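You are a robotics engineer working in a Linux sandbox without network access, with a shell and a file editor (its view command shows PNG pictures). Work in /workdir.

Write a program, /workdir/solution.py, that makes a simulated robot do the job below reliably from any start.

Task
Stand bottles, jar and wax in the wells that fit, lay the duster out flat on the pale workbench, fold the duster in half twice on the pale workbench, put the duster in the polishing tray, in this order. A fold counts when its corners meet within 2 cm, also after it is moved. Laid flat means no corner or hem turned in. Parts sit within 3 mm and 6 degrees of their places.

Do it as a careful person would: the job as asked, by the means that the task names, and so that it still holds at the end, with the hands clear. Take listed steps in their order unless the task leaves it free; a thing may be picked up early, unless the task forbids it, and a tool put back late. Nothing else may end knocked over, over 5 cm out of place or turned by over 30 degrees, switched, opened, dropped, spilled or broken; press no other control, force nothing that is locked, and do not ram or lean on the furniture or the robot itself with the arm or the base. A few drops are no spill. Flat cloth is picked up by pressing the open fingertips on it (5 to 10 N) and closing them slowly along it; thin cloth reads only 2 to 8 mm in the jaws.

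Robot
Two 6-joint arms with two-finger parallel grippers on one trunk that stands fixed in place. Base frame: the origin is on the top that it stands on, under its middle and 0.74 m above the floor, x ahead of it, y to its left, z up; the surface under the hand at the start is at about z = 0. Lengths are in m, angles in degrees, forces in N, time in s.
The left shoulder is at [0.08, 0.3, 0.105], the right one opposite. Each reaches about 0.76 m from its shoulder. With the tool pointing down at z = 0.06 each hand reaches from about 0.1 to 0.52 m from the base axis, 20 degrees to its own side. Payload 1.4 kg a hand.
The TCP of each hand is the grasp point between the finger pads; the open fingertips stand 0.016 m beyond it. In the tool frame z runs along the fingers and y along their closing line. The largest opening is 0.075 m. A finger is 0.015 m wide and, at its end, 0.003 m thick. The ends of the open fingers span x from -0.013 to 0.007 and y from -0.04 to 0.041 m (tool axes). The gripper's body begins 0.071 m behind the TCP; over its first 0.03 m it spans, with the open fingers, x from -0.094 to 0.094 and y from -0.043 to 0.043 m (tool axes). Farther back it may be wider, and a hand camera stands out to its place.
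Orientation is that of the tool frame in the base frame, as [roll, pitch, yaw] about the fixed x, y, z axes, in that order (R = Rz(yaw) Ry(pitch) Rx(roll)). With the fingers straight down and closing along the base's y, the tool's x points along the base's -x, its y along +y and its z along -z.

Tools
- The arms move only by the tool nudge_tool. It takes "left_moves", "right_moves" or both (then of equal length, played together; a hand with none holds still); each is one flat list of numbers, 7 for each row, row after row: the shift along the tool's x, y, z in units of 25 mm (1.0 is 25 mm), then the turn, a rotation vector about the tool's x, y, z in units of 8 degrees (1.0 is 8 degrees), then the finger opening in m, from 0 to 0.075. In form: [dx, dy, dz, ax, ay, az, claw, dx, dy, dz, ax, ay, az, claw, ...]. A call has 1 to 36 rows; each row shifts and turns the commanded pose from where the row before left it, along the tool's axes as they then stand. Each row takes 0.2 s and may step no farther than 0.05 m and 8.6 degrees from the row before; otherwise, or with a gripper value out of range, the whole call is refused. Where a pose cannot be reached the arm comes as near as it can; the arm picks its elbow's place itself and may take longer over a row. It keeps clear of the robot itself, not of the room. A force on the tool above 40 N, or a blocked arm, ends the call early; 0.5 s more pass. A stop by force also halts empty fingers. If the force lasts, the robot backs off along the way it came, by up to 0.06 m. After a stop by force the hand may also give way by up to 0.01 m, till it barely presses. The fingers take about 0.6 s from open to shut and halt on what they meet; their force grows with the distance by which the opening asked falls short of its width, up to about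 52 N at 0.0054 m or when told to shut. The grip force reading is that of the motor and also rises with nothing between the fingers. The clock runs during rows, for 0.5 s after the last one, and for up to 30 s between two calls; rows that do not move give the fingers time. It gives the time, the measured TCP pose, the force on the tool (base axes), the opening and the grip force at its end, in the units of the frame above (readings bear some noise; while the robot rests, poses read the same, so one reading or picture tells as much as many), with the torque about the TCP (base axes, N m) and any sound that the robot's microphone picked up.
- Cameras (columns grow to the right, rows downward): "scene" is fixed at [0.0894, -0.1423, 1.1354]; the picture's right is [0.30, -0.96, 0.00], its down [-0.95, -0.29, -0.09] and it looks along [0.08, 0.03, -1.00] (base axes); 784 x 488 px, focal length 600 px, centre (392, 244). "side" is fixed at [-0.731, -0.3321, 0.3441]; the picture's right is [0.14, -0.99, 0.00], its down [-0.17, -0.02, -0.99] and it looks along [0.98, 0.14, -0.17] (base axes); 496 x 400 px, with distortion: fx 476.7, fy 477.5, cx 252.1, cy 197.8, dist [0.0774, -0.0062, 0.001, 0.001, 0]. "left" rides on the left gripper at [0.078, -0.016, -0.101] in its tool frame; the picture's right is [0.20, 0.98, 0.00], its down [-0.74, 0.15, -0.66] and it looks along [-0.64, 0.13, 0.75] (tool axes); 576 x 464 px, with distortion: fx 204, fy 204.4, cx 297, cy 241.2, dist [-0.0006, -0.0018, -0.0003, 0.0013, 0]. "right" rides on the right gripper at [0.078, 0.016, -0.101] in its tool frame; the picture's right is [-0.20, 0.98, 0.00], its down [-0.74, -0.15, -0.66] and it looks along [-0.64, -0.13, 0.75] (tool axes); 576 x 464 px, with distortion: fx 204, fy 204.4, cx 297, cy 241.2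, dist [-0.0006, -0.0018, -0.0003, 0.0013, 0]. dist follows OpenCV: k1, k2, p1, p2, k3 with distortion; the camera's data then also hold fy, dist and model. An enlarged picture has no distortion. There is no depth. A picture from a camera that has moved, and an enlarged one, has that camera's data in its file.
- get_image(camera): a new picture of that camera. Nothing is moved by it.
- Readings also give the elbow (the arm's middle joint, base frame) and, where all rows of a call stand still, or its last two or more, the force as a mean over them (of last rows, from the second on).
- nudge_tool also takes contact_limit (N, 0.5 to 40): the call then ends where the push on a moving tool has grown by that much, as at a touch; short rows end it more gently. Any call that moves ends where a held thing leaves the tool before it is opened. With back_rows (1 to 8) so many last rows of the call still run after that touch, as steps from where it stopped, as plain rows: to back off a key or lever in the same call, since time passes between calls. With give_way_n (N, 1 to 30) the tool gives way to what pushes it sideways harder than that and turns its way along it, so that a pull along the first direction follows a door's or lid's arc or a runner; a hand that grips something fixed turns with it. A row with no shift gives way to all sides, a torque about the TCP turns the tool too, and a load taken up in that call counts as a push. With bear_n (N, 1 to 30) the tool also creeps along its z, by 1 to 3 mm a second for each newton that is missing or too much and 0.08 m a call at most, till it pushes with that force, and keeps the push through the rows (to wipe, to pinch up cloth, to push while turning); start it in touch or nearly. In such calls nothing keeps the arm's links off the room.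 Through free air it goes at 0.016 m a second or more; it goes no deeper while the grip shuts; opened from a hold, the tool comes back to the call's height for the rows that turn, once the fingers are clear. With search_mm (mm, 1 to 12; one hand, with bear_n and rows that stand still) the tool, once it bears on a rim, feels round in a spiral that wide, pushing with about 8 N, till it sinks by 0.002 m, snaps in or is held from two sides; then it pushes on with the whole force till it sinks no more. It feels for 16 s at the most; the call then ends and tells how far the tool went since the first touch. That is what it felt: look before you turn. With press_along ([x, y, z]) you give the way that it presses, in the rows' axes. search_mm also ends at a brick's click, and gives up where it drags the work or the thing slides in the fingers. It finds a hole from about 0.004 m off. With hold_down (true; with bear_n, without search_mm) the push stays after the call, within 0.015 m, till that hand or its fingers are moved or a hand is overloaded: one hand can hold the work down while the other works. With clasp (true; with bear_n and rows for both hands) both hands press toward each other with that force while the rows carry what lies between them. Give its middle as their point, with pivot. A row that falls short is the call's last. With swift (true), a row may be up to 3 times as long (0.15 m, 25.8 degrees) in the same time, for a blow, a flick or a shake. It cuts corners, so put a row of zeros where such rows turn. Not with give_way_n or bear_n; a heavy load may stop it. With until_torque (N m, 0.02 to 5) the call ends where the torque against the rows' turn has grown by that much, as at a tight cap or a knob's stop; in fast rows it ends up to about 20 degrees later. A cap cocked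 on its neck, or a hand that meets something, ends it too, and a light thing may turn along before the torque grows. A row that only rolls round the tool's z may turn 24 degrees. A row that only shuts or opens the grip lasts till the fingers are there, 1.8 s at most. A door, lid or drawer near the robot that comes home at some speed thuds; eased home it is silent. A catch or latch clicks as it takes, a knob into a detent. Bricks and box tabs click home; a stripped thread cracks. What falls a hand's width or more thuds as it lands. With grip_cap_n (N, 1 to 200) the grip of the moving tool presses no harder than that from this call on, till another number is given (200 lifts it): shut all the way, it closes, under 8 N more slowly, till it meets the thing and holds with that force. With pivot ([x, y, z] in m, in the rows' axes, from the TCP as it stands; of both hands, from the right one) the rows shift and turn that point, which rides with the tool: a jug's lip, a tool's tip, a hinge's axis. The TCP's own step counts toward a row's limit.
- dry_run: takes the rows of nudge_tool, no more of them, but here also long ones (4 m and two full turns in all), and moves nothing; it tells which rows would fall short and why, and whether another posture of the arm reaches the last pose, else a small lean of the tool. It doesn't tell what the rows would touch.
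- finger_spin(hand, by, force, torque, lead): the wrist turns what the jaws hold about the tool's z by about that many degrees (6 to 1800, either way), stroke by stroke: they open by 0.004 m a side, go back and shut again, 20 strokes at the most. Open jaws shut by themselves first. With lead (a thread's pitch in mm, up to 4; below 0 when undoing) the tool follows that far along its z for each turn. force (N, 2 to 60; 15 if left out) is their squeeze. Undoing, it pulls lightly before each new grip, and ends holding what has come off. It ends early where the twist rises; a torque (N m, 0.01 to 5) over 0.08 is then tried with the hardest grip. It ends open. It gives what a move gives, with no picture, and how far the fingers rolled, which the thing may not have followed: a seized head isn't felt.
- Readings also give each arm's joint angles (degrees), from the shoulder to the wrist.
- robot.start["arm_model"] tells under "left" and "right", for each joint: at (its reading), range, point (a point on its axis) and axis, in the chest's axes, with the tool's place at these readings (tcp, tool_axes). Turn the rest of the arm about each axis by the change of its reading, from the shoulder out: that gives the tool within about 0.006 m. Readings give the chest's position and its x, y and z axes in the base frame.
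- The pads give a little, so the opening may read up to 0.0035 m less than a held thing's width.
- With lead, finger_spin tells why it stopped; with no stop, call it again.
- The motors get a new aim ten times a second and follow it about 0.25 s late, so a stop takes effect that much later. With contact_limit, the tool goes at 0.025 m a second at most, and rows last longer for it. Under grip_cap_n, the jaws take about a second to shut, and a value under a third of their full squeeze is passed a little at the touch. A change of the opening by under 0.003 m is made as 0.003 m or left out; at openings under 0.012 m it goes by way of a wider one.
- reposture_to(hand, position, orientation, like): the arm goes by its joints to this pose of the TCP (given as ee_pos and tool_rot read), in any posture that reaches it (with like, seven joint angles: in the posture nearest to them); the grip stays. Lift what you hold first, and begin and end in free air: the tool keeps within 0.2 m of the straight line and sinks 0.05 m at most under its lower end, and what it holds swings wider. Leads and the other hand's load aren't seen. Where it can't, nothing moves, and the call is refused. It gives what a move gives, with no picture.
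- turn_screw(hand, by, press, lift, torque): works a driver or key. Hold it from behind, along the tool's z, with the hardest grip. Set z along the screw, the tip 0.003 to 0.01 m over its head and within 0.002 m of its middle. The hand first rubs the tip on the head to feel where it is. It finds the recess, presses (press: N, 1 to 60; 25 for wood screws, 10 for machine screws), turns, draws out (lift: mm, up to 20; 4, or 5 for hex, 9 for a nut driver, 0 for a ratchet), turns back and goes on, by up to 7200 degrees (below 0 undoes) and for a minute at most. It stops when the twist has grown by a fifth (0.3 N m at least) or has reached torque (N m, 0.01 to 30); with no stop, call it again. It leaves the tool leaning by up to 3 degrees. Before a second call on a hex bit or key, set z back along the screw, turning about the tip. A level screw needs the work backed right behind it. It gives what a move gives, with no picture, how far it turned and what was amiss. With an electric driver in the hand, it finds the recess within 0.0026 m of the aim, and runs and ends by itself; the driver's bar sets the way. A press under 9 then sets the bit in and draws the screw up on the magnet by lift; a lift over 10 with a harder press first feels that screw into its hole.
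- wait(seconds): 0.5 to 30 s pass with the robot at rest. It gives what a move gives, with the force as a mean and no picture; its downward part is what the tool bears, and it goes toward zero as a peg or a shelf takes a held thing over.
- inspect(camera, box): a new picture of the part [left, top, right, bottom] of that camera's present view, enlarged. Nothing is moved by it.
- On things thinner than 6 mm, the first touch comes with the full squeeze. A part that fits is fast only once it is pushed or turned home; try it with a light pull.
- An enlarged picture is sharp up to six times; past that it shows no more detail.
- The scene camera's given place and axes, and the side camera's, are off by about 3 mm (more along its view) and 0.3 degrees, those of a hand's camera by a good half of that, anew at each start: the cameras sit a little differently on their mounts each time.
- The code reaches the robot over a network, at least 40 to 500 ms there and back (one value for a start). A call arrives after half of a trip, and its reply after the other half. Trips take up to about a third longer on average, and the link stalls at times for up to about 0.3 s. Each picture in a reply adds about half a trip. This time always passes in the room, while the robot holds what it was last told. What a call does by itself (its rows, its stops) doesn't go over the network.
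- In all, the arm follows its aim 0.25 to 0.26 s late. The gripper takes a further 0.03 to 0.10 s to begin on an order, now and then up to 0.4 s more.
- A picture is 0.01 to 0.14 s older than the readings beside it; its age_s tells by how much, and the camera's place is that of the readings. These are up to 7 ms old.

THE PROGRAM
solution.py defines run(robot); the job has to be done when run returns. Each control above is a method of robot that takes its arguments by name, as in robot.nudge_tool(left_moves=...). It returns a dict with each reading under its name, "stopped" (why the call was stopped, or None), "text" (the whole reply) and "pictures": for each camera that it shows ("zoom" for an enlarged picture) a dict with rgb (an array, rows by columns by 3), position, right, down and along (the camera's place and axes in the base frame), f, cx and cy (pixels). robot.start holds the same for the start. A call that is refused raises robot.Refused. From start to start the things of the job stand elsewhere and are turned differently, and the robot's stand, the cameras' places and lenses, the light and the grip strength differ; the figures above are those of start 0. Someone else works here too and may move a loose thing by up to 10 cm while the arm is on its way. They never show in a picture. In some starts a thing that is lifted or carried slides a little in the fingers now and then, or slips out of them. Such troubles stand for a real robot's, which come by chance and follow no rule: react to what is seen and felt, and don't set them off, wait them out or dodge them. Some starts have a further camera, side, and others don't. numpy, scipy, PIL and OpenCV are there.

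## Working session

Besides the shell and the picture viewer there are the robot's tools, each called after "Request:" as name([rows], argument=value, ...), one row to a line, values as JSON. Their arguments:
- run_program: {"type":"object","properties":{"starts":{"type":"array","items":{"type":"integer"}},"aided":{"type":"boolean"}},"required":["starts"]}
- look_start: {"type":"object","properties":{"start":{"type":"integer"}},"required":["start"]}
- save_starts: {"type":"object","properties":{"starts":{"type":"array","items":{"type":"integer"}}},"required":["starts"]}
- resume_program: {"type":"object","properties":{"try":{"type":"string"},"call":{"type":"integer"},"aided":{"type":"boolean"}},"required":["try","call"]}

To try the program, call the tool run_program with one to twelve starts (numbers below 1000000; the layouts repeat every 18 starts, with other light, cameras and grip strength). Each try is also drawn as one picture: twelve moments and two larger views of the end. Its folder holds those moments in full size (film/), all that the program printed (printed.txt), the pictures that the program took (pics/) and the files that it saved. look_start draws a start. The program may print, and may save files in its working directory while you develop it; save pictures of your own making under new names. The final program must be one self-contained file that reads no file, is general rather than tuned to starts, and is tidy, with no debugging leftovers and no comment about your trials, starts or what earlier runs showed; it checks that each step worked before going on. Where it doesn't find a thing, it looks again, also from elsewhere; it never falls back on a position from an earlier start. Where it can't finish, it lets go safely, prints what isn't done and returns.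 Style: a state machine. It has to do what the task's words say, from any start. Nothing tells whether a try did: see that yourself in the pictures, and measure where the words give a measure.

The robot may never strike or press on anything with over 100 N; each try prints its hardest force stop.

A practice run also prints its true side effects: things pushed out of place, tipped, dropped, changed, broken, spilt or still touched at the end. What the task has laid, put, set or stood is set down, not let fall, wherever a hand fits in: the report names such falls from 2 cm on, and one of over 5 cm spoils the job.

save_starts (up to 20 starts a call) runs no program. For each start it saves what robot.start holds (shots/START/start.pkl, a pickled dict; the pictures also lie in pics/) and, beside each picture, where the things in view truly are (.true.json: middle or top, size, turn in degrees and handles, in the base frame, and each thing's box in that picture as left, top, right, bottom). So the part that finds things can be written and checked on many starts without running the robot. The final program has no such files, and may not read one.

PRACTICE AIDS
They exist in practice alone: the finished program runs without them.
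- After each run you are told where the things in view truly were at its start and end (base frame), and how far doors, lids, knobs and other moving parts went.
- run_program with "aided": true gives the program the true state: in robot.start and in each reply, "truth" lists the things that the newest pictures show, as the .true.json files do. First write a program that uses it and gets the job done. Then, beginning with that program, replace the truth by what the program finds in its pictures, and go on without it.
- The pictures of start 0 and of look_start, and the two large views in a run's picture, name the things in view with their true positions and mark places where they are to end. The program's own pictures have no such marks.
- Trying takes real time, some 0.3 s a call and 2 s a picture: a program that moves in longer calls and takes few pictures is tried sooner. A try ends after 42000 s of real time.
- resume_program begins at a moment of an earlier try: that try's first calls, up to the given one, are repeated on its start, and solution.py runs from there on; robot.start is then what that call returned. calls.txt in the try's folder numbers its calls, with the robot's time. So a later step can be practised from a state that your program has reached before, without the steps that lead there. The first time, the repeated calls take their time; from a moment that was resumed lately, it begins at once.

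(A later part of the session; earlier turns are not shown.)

Request:
run_program(starts=[55,56,57,58,64,65,66,67,68,69,70,71], aided=true)

```text
start 55: the program ran to its end; ended at 1843 s after 788 calls; force stops 0; side effects: none; picture: runs/149_start55/film.png
truly, at the start (base frame, m): polishing tray middle [0.242, -0.007, 0.014], turned -164.0 degrees; shellac bottle middle [0.193, -0.037, 0.054], turned -164.0 degrees; oil bottle middle [0.263, 0.098, 0.046], turned -164.0 degrees; pumice jar middle [0.175, 0.061, 0.034], turned -164.0 degrees; wax stick middle [0.286, 0.0, 0.044], turned -164.0 degrees; duster middle [0.223, 0.576, 0.02], its own corners [[0.174, 0.469, 0.001], [0.145, 0.593, 0.001], [0.358, 0.639, 0.002], [0.277, 0.607, 0.062]], 25% lying open; pale workbench top [0.06, 0.345, 0.0], turned -90.0 degrees; polishing tray top [0.232, 0.027, 0.006], turned -164.0 degrees
truly, at the end (base frame, m): polishing tray middle [0.279, -0.296, 0.014], turned -89.0 degrees; shellac bottle middle [0.394, -0.209, 0.054], turned -87.0 degrees; oil bottle middle [0.395, -0.265, 0.046], turned -114.0 degrees; pumice jar middle [0.396, -0.324, 0.034], turned -87.0 degrees; wax stick middle [0.397, -0.383, 0.044], turned -96.0 degrees; duster middle [0.3, 0.008, 0.001], its own corners [[0.472, -0.171, -0.004], [0.475, 0.181, -0.011], [0.131, 0.183, 0.009], [0.152, -0.155, 0.001]], 98% lying open; pale workbench top [0.06, 0.345, 0.0], turned -90.0 degrees; polishing tray top [0.243, -0.297, 0.006], turned -89.0 degrees
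spread_duster: a pinch took no cloth
spread_duster: a pinch took no cloth
spread_duster: a pinch took no cloth

start 56: the program ran to its end; ended at 1954 s after 842 calls; force stops 0; side effects: none; picture: runs/149_start56/film.png
truly, at the start (base frame, m): polishing tray middle [0.345, 0.061, 0.014], turned 158.0 degrees; shellac bottle middle [0.289, 0.067, 0.054], turned 158.0 degrees; oil bottle middle [0.427, 0.131, 0.046], turned 158.0 degrees; pumice jar middle [0.335, 0.157, 0.034], turned 158.0 degrees; wax stick middle [0.385, 0.04, 0.044], turned 158.0 degrees; duster middle [0.304, 0.62, 0.022], its own corners [[0.247, 0.5, 0.001], [0.229, 0.632, 0.001], [0.359, 0.69, 0.001], [0.407, 0.646, 0.056]], 25% lying open; pale workbench top [0.16, 0.345, 0.0], turned -90.0 degrees; polishing tray top [0.359, 0.095, 0.006], turned 158.0 degrees
truly, at the end (base frame, m): polishing tray middle [0.277, -0.291, 0.014], turned 89.0 degrees; shellac bottle middle [0.159, -0.374, 0.054], turned 92.0 degrees; oil bottle middle [0.159, -0.319, 0.046], turned 92.0 degrees; pumice jar middle [0.16, -0.259, 0.034], turned 89.0 degrees; wax stick middle [0.161, -0.2, 0.044], turned 97.0 degrees; duster middle [0.467, 0.033, 0.001], its own corners [[0.567, 0.206, 0.007], [0.55, -0.145, 0.007], [0.299, -0.133, 0.001], [0.327, 0.191, 0.014]], 74% lying open; pale workbench top [0.16, 0.345, 0.0], turned -90.0 degrees; polishing tray top [0.313, -0.291, 0.006], turned 89.0 degrees
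spread_duster: a pinch took no cloth

start 57: the program ran to its end; ended at 1704 s after 850 calls; force stops 0; side effects: none; picture: runs/149_start57/film.png
truly, at the start (base frame, m): polishing tray middle [0.312, 0.009, 0.014], turned 23.0 degrees; shellac bottle middle [0.357, 0.044, 0.054], turned 23.0 degrees; oil bottle middle [0.304, -0.098, 0.046], turned 23.0 degrees; pumice jar middle [0.387, -0.052, 0.034], turned 23.0 degrees; wax stick middle [0.269, -0.004, 0.044], turned 23.0 degrees; duster middle [0.266, 0.511, 0.023], its own corners [[0.227, 0.405, 0.001], [0.202, 0.536, 0.005], [0.335, 0.567, 0.001], [0.239, 0.576, 0.019]], 19% lying open; pale workbench top [0.21, 0.295, 0.0], turned -90.0 degrees; polishing tray top [0.326, -0.024, 0.006], turned 23.0 degrees; yellow plug middle [0.435, 0.703, 0.007], turned 90.0 degrees
truly, at the end (base frame, m): polishing tray middle [0.286, -0.291, 0.014], turned 89.0 degrees; shellac bottle middle [0.167, -0.374, 0.054], turned 62.0 degrees; oil bottle middle [0.168, -0.319, 0.046], turned 153.0 degrees; pumice jar middle [0.169, -0.259, 0.034], turned 86.0 degrees; wax stick middle [0.17, -0.2, 0.044], turned 90.0 degrees; duster middle [0.292, 0.055, 0.003], its own corners [[0.432, 0.255, 0.001], [0.487, -0.091, 0.007], [0.144, -0.079, 0.001], [0.119, 0.185, 0.007]], 91% lying open; pale workbench top [0.21, 0.295, 0.0], turned -90.0 degrees; polishing tray top [0.322, -0.292, 0.006], turned 89.0 degrees
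spread_duster: a pinch took no cloth

start 58: the program ran to its end; ended at 1509 s after 746 calls; force stops 0; side effects: none; picture: runs/149_start58/film.png
truly, at the start (base frame, m): polishing tray middle [0.382, 0.024, 0.014], turned -172.0 degrees; shellac bottle middle [0.33, 0.001, 0.054], turned -172.0 degrees; oil bottle middle [0.417, 0.125, 0.046], turned -172.0 degrees; pumice jar middle [0.325, 0.101, 0.034], turned -172.0 degrees; wax stick middle [0.427, 0.025, 0.044], turned -172.0 degrees; duster middle [0.226, 0.581, 0.02], its own corners [[0.245, 0.476, 0.001], [0.156, 0.554, 0.001], [0.193, 0.681, 0.023], [0.217, 0.659, 0.017]], 20% lying open; pale workbench top [0.16, 0.345, 0.0], turned -90.0 degrees; polishing tray top [0.376, 0.059, 0.006], turned -172.0 degrees
truly, at the end (base frame, m): polishing tray middle [0.381, 0.028, 0.014], turned -172.0 degrees; shellac bottle middle [0.481, -0.076, 0.054], turned -160.0 degrees; oil bottle middle [0.428, -0.083, 0.046], turned 135.0 degrees; pumice jar middle [0.369, -0.092, 0.034], turned -177.0 degrees; wax stick middle [0.311, -0.101, 0.044], turned 177.0 degrees; duster middle [0.379, 0.062, 0.009], its own corners [[0.467, -0.018, 0.013], [0.462, -0.021, 0.007], [0.463, -0.021, 0.01], [0.466, -0.018, 0.012]], 25% lying open; pale workbench top [0.16, 0.345, 0.0], turned -90.0 degrees; polishing tray top [0.375, 0.063, 0.006], turned -172.0 degrees
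stand_containers: the wax stick slid in the fingers
stand_containers: the oil bottle is not where it was

start 64: the program ran to its end; ended at 1764 s after 808 calls; force stops 0; side effects: none; picture: runs/149_start64/film.png
truly, at the start (base frame, m): polishing tray middle [0.34, -0.131, 0.014], turned -15.0 degrees; shellac bottle middle [0.397, -0.131, 0.054], turned -15.0 degrees; oil bottle middle [0.267, -0.209, 0.046], turned -15.0 degrees; pumice jar middle [0.361, -0.225, 0.034], turned -15.0 degrees; wax stick middle [0.298, -0.114, 0.044], turned -15.0 degrees; duster middle [0.305, 0.626, 0.022], its own corners [[0.29, 0.507, 0.001], [0.225, 0.631, 0.001], [0.325, 0.679, 0.001], [0.389, 0.606, 0.001]], 23% lying open; pale workbench top [0.16, 0.345, 0.0], turned -90.0 degrees; polishing tray top [0.331, -0.166, 0.006], turned -15.0 degrees
truly, at the end (base frame, m): polishing tray middle [0.285, -0.289, 0.014], turned -88.0 degrees; shellac bottle middle [0.4, -0.2, 0.054], turned -57.0 degrees; oil bottle middle [0.402, -0.255, 0.046], turned -98.0 degrees; pumice jar middle [0.404, -0.315, 0.034], turned -68.0 degrees; wax stick middle [0.405, -0.374, 0.044], turned -71.0 degrees; duster middle [0.313, 0.049, 0.001], its own corners [[0.485, 0.223, 0.01], [0.16, 0.215, 0.001], [0.133, -0.127, 0.004], [0.487, -0.125, 0.015]], 98% lying open; pale workbench top [0.16, 0.345, 0.0], turned -90.0 degrees; polishing tray top [0.249, -0.29, 0.006], turned -88.0 degrees; thumb nut middle [0.115, 0.175, -0.315], turned 90.0 degrees; copper coil middle [0.09, -0.135, -0.313], turned 90.0 degrees; thumb nut middle [0.115, 0.115, -0.315], turned 90.0 degrees; felt pad middle [0.09, -0.21, -0.314], turned 90.0 degrees; thumb nut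 middle [0.115, -0.005, -0.315], turned 90.0 degrees; thumb nut middle [0.115, 0.055, -0.315], turned 90.0 degrees; bird loudspeaker project board middle [-0.015, 0.1, -0.323], turned 90.0 degrees
spread_duster: a pinch took no cloth

start 65: the program ran to its end; ended at 2045 s after 915 calls; force stops 0; side effects: none; picture: runs/149_start65/film.png
truly, at the start (base frame, m): polishing tray middle [0.284, 0.064, 0.014], turned -107.0 degrees; shellac bottle middle [0.282, 0.007, 0.054], turned -107.0 degrees; oil bottle middle [0.208, 0.14, 0.046], turned -107.0 degrees; pumice jar middle [0.19, 0.046, 0.034], turned -107.0 degrees; wax stick middle [0.302, 0.106, 0.044], turned -107.0 degrees; duster middle [0.179, 0.561, 0.021], its own corners [[0.237, 0.445, 0.001], [0.134, 0.538, 0.001], [0.219, 0.629, 0.026], [0.163, 0.622, 0.055]], 21% lying open; pale workbench top [0.16, 0.295, 0.0], turned -90.0 degrees; polishing tray top [0.249, 0.075, 0.006], turned -107.0 degrees; yellow plug middle [0.385, 0.703, 0.007], turned 90.0 degrees
truly, at the end (base frame, m): polishing tray middle [0.282, -0.291, 0.014], turned -88.0 degrees; shellac bottle middle [0.396, -0.202, 0.054], turned -72.0 degrees; oil bottle middle [0.398, -0.256, 0.046], turned -73.0 degrees; pumice jar middle [0.4, -0.316, 0.034], turned -75.0 degrees; wax stick middle [0.402, -0.376, 0.044], turned -81.0 degrees; duster middle [0.453, 0.023, -0.002], its own corners [[0.273, -0.14, 0.001], [0.571, -0.13, -0.012], [0.567, 0.173, -0.087], [0.333, 0.158, 0.001]], 81% lying open; pale workbench top [0.16, 0.295, 0.0], turned -90.0 degrees; polishing tray top [0.246, -0.292, 0.006], turned -88.0 degrees
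spread_duster: a pinch took no cloth
spread_duster: a pinch took no cloth

start 66: the program ran to its end; ended at 1907 s after 820 calls; force stops 2, the hardest at 53 N; side effects: none; picture: runs/149_start66/film.png
truly, at the start (base frame, m): polishing tray middle [0.242, -0.015, 0.014], turned 0.0 degrees; shellac bottle middle [0.297, 0.0, 0.054], turned 0.0 degrees; oil bottle middle [0.192, -0.11, 0.046], turned 0.0 degrees; pumice jar middle [0.287, -0.1, 0.034], turned 0.0 degrees; wax stick middle [0.197, -0.01, 0.044], turned 0.0 degrees; duster middle [0.27, -0.635, 0.028], its own corners [[0.221, -0.529, 0.001], [0.327, -0.607, 0.001], [0.314, -0.7, 0.039], [0.323, -0.667, 0.064]], 19% lying open; pale workbench top [0.34, -0.345, 0.0], turned 90.0 degrees; polishing tray top [0.242, -0.051, 0.006], turned 0.0 degrees
truly, at the end (base frame, m): polishing tray middle [0.281, 0.288, 0.014], turned -90.0 degrees; shellac bottle middle [0.398, 0.372, 0.054], turned -76.0 degrees; oil bottle middle [0.398, 0.317, 0.046], turned -40.0 degrees; pumice jar middle [0.398, 0.257, 0.034], turned -74.0 degrees; wax stick middle [0.398, 0.198, 0.044], turned -92.0 degrees; duster middle [0.323, -0.026, 0.003], its own corners [[0.191, 0.132, 0.001], [0.479, 0.159, 0.003], [0.508, -0.192, 0.005], [0.192, -0.199, 0.005]], 89% lying open; pale workbench top [0.34, -0.345, 0.0], turned 90.0 degrees; polishing tray top [0.245, 0.288, 0.006], turned -90.0 degrees
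fetch_duster: the fingers met something on their way down

start 67: the program ran to its end; ended at 1916 s after 1020 calls; force stops 14, the hardest at 58 N; side effects: none; picture: runs/149_start67/film.png
truly, at the start (base frame, m): polishing tray middle [0.319, -0.051, 0.014], turned -93.0 degrees; shellac bottle middle [0.332, -0.107, 0.054], turned -93.0 degrees; oil bottle middle [0.227, 0.003, 0.046], turned -93.0 degrees; pumice jar middle [0.232, -0.092, 0.034], turned -93.0 degrees; wax stick middle [0.327, -0.007, 0.044], turned -93.0 degrees; duster middle [0.276, 0.694, 0.048], its own corners [[0.322, 0.587, 0.001], [0.221, 0.667, 0.001], [0.313, 0.812, 0.096], [0.267, 0.699, 0.119]], 21% lying open; pale workbench top [0.16, 0.395, 0.0], turned -90.0 degrees; polishing tray top [0.283, -0.05, 0.006], turned -93.0 degrees
truly, at the end (base frame, m): polishing tray middle [0.316, -0.053, 0.014], turned -93.0 degrees; shellac bottle middle [0.438, 0.026, 0.054], turned -89.0 degrees; oil bottle middle [0.433, -0.029, 0.046], turned -97.0 degrees; pumice jar middle [0.43, -0.089, 0.034], turned -91.0 degrees; wax stick middle [0.427, -0.148, 0.044], turned -87.0 degrees; duster middle [0.28, -0.043, 0.009], its own corners [[0.369, 0.032, 0.016], [0.377, 0.029, 0.007], [0.374, 0.028, 0.008], [0.368, 0.028, 0.015]], 26% lying open; pale workbench top [0.16, 0.395, 0.0], turned -90.0 degrees; polishing tray top [0.28, -0.051, 0.006], turned -93.0 degrees
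fetch_duster: the left arm met something on its way
fetch_duster: the left arm met something on its way
fetch_duster: row 1 steps farther than a row can; nothing moved
fetch_duster: the left arm met something on its way
fetch_duster: the fingers met something on their way down
fetch_duster: the fingers met something on their way down
fetch_duster: the fingers met something on their way down
fetch_duster: the fingers met something on their way down
fetch_duster: row 1 steps farther than a row can; nothing moved
fetch_duster: the left arm met something on its way
spread_duster: a pinch took no cloth
spread_duster: a pinch took no cloth
spread_duster: a pinch took no cloth
stow_duster: the fingers did not get the fold
stow_duster: the fingers did not get the fold

start 68: the program ran to its end; ended at 1740 s after 818 calls; force stops 0; side effects: none; picture: runs/149_start68/film.png
truly, at the start (base frame, m): polishing tray middle [0.325, 0.06, 0.014], turned 117.0 degrees; shellac bottle middle [0.286, 0.103, 0.054], turned 117.0 degrees; oil bottle middle [0.432, 0.059, 0.046], turned 117.0 degrees; pumice jar middle [0.38, 0.139, 0.034], turned 117.0 degrees; wax stick middle [0.34, 0.018, 0.044], turned 117.0 degrees; duster middle [0.353, 0.472, 0.019], its own corners [[0.313, 0.364, 0.001], [0.284, 0.489, 0.001], [0.496, 0.539, 0.001], [0.442, 0.469, 0.003]], 26% lying open; pale workbench top [0.21, 0.295, 0.0], turned -90.0 degrees; polishing tray top [0.357, 0.077, 0.006], turned 117.0 degrees; yellow plug middle [0.435, 0.703, 0.007], turned 90.0 degrees
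truly, at the end (base frame, m): polishing tray middle [0.284, -0.292, 0.014], turned 90.0 degrees; shellac bottle middle [0.168, -0.377, 0.054], turned 77.0 degrees; oil bottle middle [0.168, -0.322, 0.046], turned 84.0 degrees; pumice jar middle [0.167, -0.262, 0.034], turned 83.0 degrees; wax stick middle [0.166, -0.204, 0.044], turned 68.0 degrees; duster middle [0.323, 0.034, 0.003], its own corners [[0.489, 0.111, 0.001], [0.461, -0.121, 0.019], [0.258, -0.119, 0.008], [0.225, 0.158, 0.018]], 72% lying open; pale workbench top [0.21, 0.295, 0.0], turned -90.0 degrees; polishing tray top [0.32, -0.292, 0.006], turned 90.0 degrees
fold_again: the strip's closed corner is not to be seen
fold_again: the strip's closed corner is not to be seen
fold_again: the strip's closed corner is not to be seen
fold_again: the strip's closed corner is not to be seen

start 69: the program ran to its end; ended at 1765 s after 802 calls; force stops 0; side effects: none; picture: runs/149_start69/film.png
truly, at the start (base frame, m): polishing tray middle [0.386, 0.134, 0.014], turned 53.0 degrees; shellac bottle middle [0.408, 0.186, 0.054], turned 53.0 degrees; oil bottle middle [0.432, 0.036, 0.046], turned 53.0 degrees; pumice jar middle [0.481, 0.118, 0.034], turned 53.0 degrees; wax stick middle [0.355, 0.101, 0.044], turned 53.0 degrees; duster middle [0.297, 0.564, 0.021], its own corners [[0.282, 0.448, 0.001], [0.23, 0.575, 0.001], [0.358, 0.601, 0.007], [0.353, 0.652, 0.026]], 21% lying open; pale workbench top [0.21, 0.395, 0.0], turned -90.0 degrees; polishing tray top [0.415, 0.112, 0.006], turned 53.0 degrees
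truly, at the end (base frame, m): polishing tray middle [0.286, -0.286, 0.014], turned 89.0 degrees; shellac bottle middle [0.167, -0.368, 0.054], turned 87.0 degrees; oil bottle middle [0.169, -0.313, 0.046], turned 139.0 degrees; pumice jar middle [0.17, -0.253, 0.034], turned 89.0 degrees; wax stick middle [0.171, -0.195, 0.044], turned 102.0 degrees; duster middle [0.472, 0.034, 0.002], its own corners [[0.308, 0.2, 0.007], [0.328, -0.126, 0.001], [0.586, -0.139, 0.007], [0.579, 0.204, 0.001]], 75% lying open; pale workbench top [0.21, 0.395, 0.0], turned -90.0 degrees; polishing tray top [0.322, -0.286, 0.006], turned 89.0 degrees
spread_duster: a pinch took no cloth
spread_duster: a pinch took no cloth
spread_duster: a pinch took no cloth
spread_duster: a pinch took no cloth
spread_duster: a pinch took no cloth

start 70: the program ran to its end; ended at 2194 s after 1025 calls; force stops 0; side effects: none; picture: runs/149_start70/film.png
truly, at the start (base frame, m): polishing tray middle [0.417, -0.046, 0.014], turned 0.0 degrees; shellac bottle middle [0.472, -0.032, 0.054], turned 0.0 degrees; oil bottle middle [0.366, -0.141, 0.046], turned 0.0 degrees; pumice jar middle [0.461, -0.132, 0.034], turned 0.0 degrees; wax stick middle [0.372, -0.041, 0.044], turned 0.0 degrees; duster middle [0.305, 0.494, 0.02], its own corners [[0.237, 0.385, 0.001], [0.207, 0.503, 0.001], [0.406, 0.573, 0.001], [0.457, 0.503, 0.001]], 27% lying open; pale workbench top [0.21, 0.245, 0.0], turned -90.0 degrees; polishing tray top [0.416, -0.082, 0.006], turned 0.0 degrees; yellow plug middle [0.435, 0.653, 0.007], turned 90.0 degrees; yellow lead middle [0.526, 0.68, 0.003]; yellow plug middle [0.435, 0.707, 0.007], turned 90.0 degrees
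truly, at the end (base frame, m): polishing tray middle [0.419, -0.054, 0.014], turned -2.0 degrees; shellac bottle middle [0.339, 0.066, 0.054], turned 1.0 degrees; oil bottle middle [0.393, 0.063, 0.046], turned -8.0 degrees; pumice jar middle [0.454, 0.061, 0.034], turned 9.0 degrees; wax stick middle [0.512, 0.059, 0.044], turned 13.0 degrees; duster middle [0.415, -0.09, 0.009], its own corners [[0.342, 0.002, 0.007], [0.342, 0.001, 0.007], [0.337, -0.002, 0.019], [0.335, -0.003, 0.008]], 25% lying open; pale workbench top [0.21, 0.245, 0.0], turned -90.0 degrees; polishing tray top [0.418, -0.09, 0.006], turned -2.0 degrees
stand_containers: the shellac bottle is not in the fingers
stand_containers: the wax stick slid in the fingers
spread_duster: a pinch took no cloth
fold_again: the strip's closed corner is not to be seen

start 71: the program ran to its end; ended at 1804 s after 745 calls; force stops 0; side effects: none; picture: runs/149_start71/film.png
truly, at the start (base frame, m): polishing tray middle [0.389, -0.059, 0.014], turned 31.0 degrees; shellac bottle middle [0.429, -0.018, 0.054], turned 31.0 degrees; oil bottle middle [0.395, -0.166, 0.046], turned 31.0 degrees; pumice jar middle [0.471, -0.109, 0.034], turned 31.0 degrees; wax stick middle [0.348, -0.078, 0.044], turned 31.0 degrees; duster middle [0.325, 0.448, 0.021], its own corners [[0.29, 0.336, 0.001], [0.265, 0.458, 0.001], [0.436, 0.491, 0.001], [0.313, 0.522, 0.028]], 21% lying open; pale workbench top [0.21, 0.245, 0.0], turned -90.0 degrees; polishing tray top [0.408, -0.09, 0.006], turned 31.0 degrees; yellow plug middle [0.435, 0.653, 0.007], turned 90.0 degrees; yellow lead middle [0.526, 0.68, 0.003]; yellow plug middle [0.435, 0.707, 0.007], turned 90.0 degrees
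truly, at the end (base frame, m): polishing tray middle [0.285, -0.287, 0.014], turned 88.0 degrees; shellac bottle middle [0.166, -0.368, 0.054], turned 57.0 degrees; oil bottle middle [0.167, -0.312, 0.046], turned 64.0 degrees; pumice jar middle [0.168, -0.252, 0.034], turned 76.0 degrees; wax stick middle [0.171, -0.193, 0.044], turned 75.0 degrees; duster middle [0.321, 0.061, 0.004], its own corners [[0.501, -0.101, 0.001], [0.22, -0.119, 0.002], [0.22, 0.214, 0.026], [0.466, 0.246, 0.001]], 79% lying open; pale workbench top [0.21, 0.245, 0.0], turned -90.0 degrees; polishing tray top [0.321, -0.288, 0.006], turned 88.0 degrees; bird loudspeaker project board middle [0.035, 0.0, -0.323], turned 90.0 degrees
spread_duster: a pinch took no cloth
```

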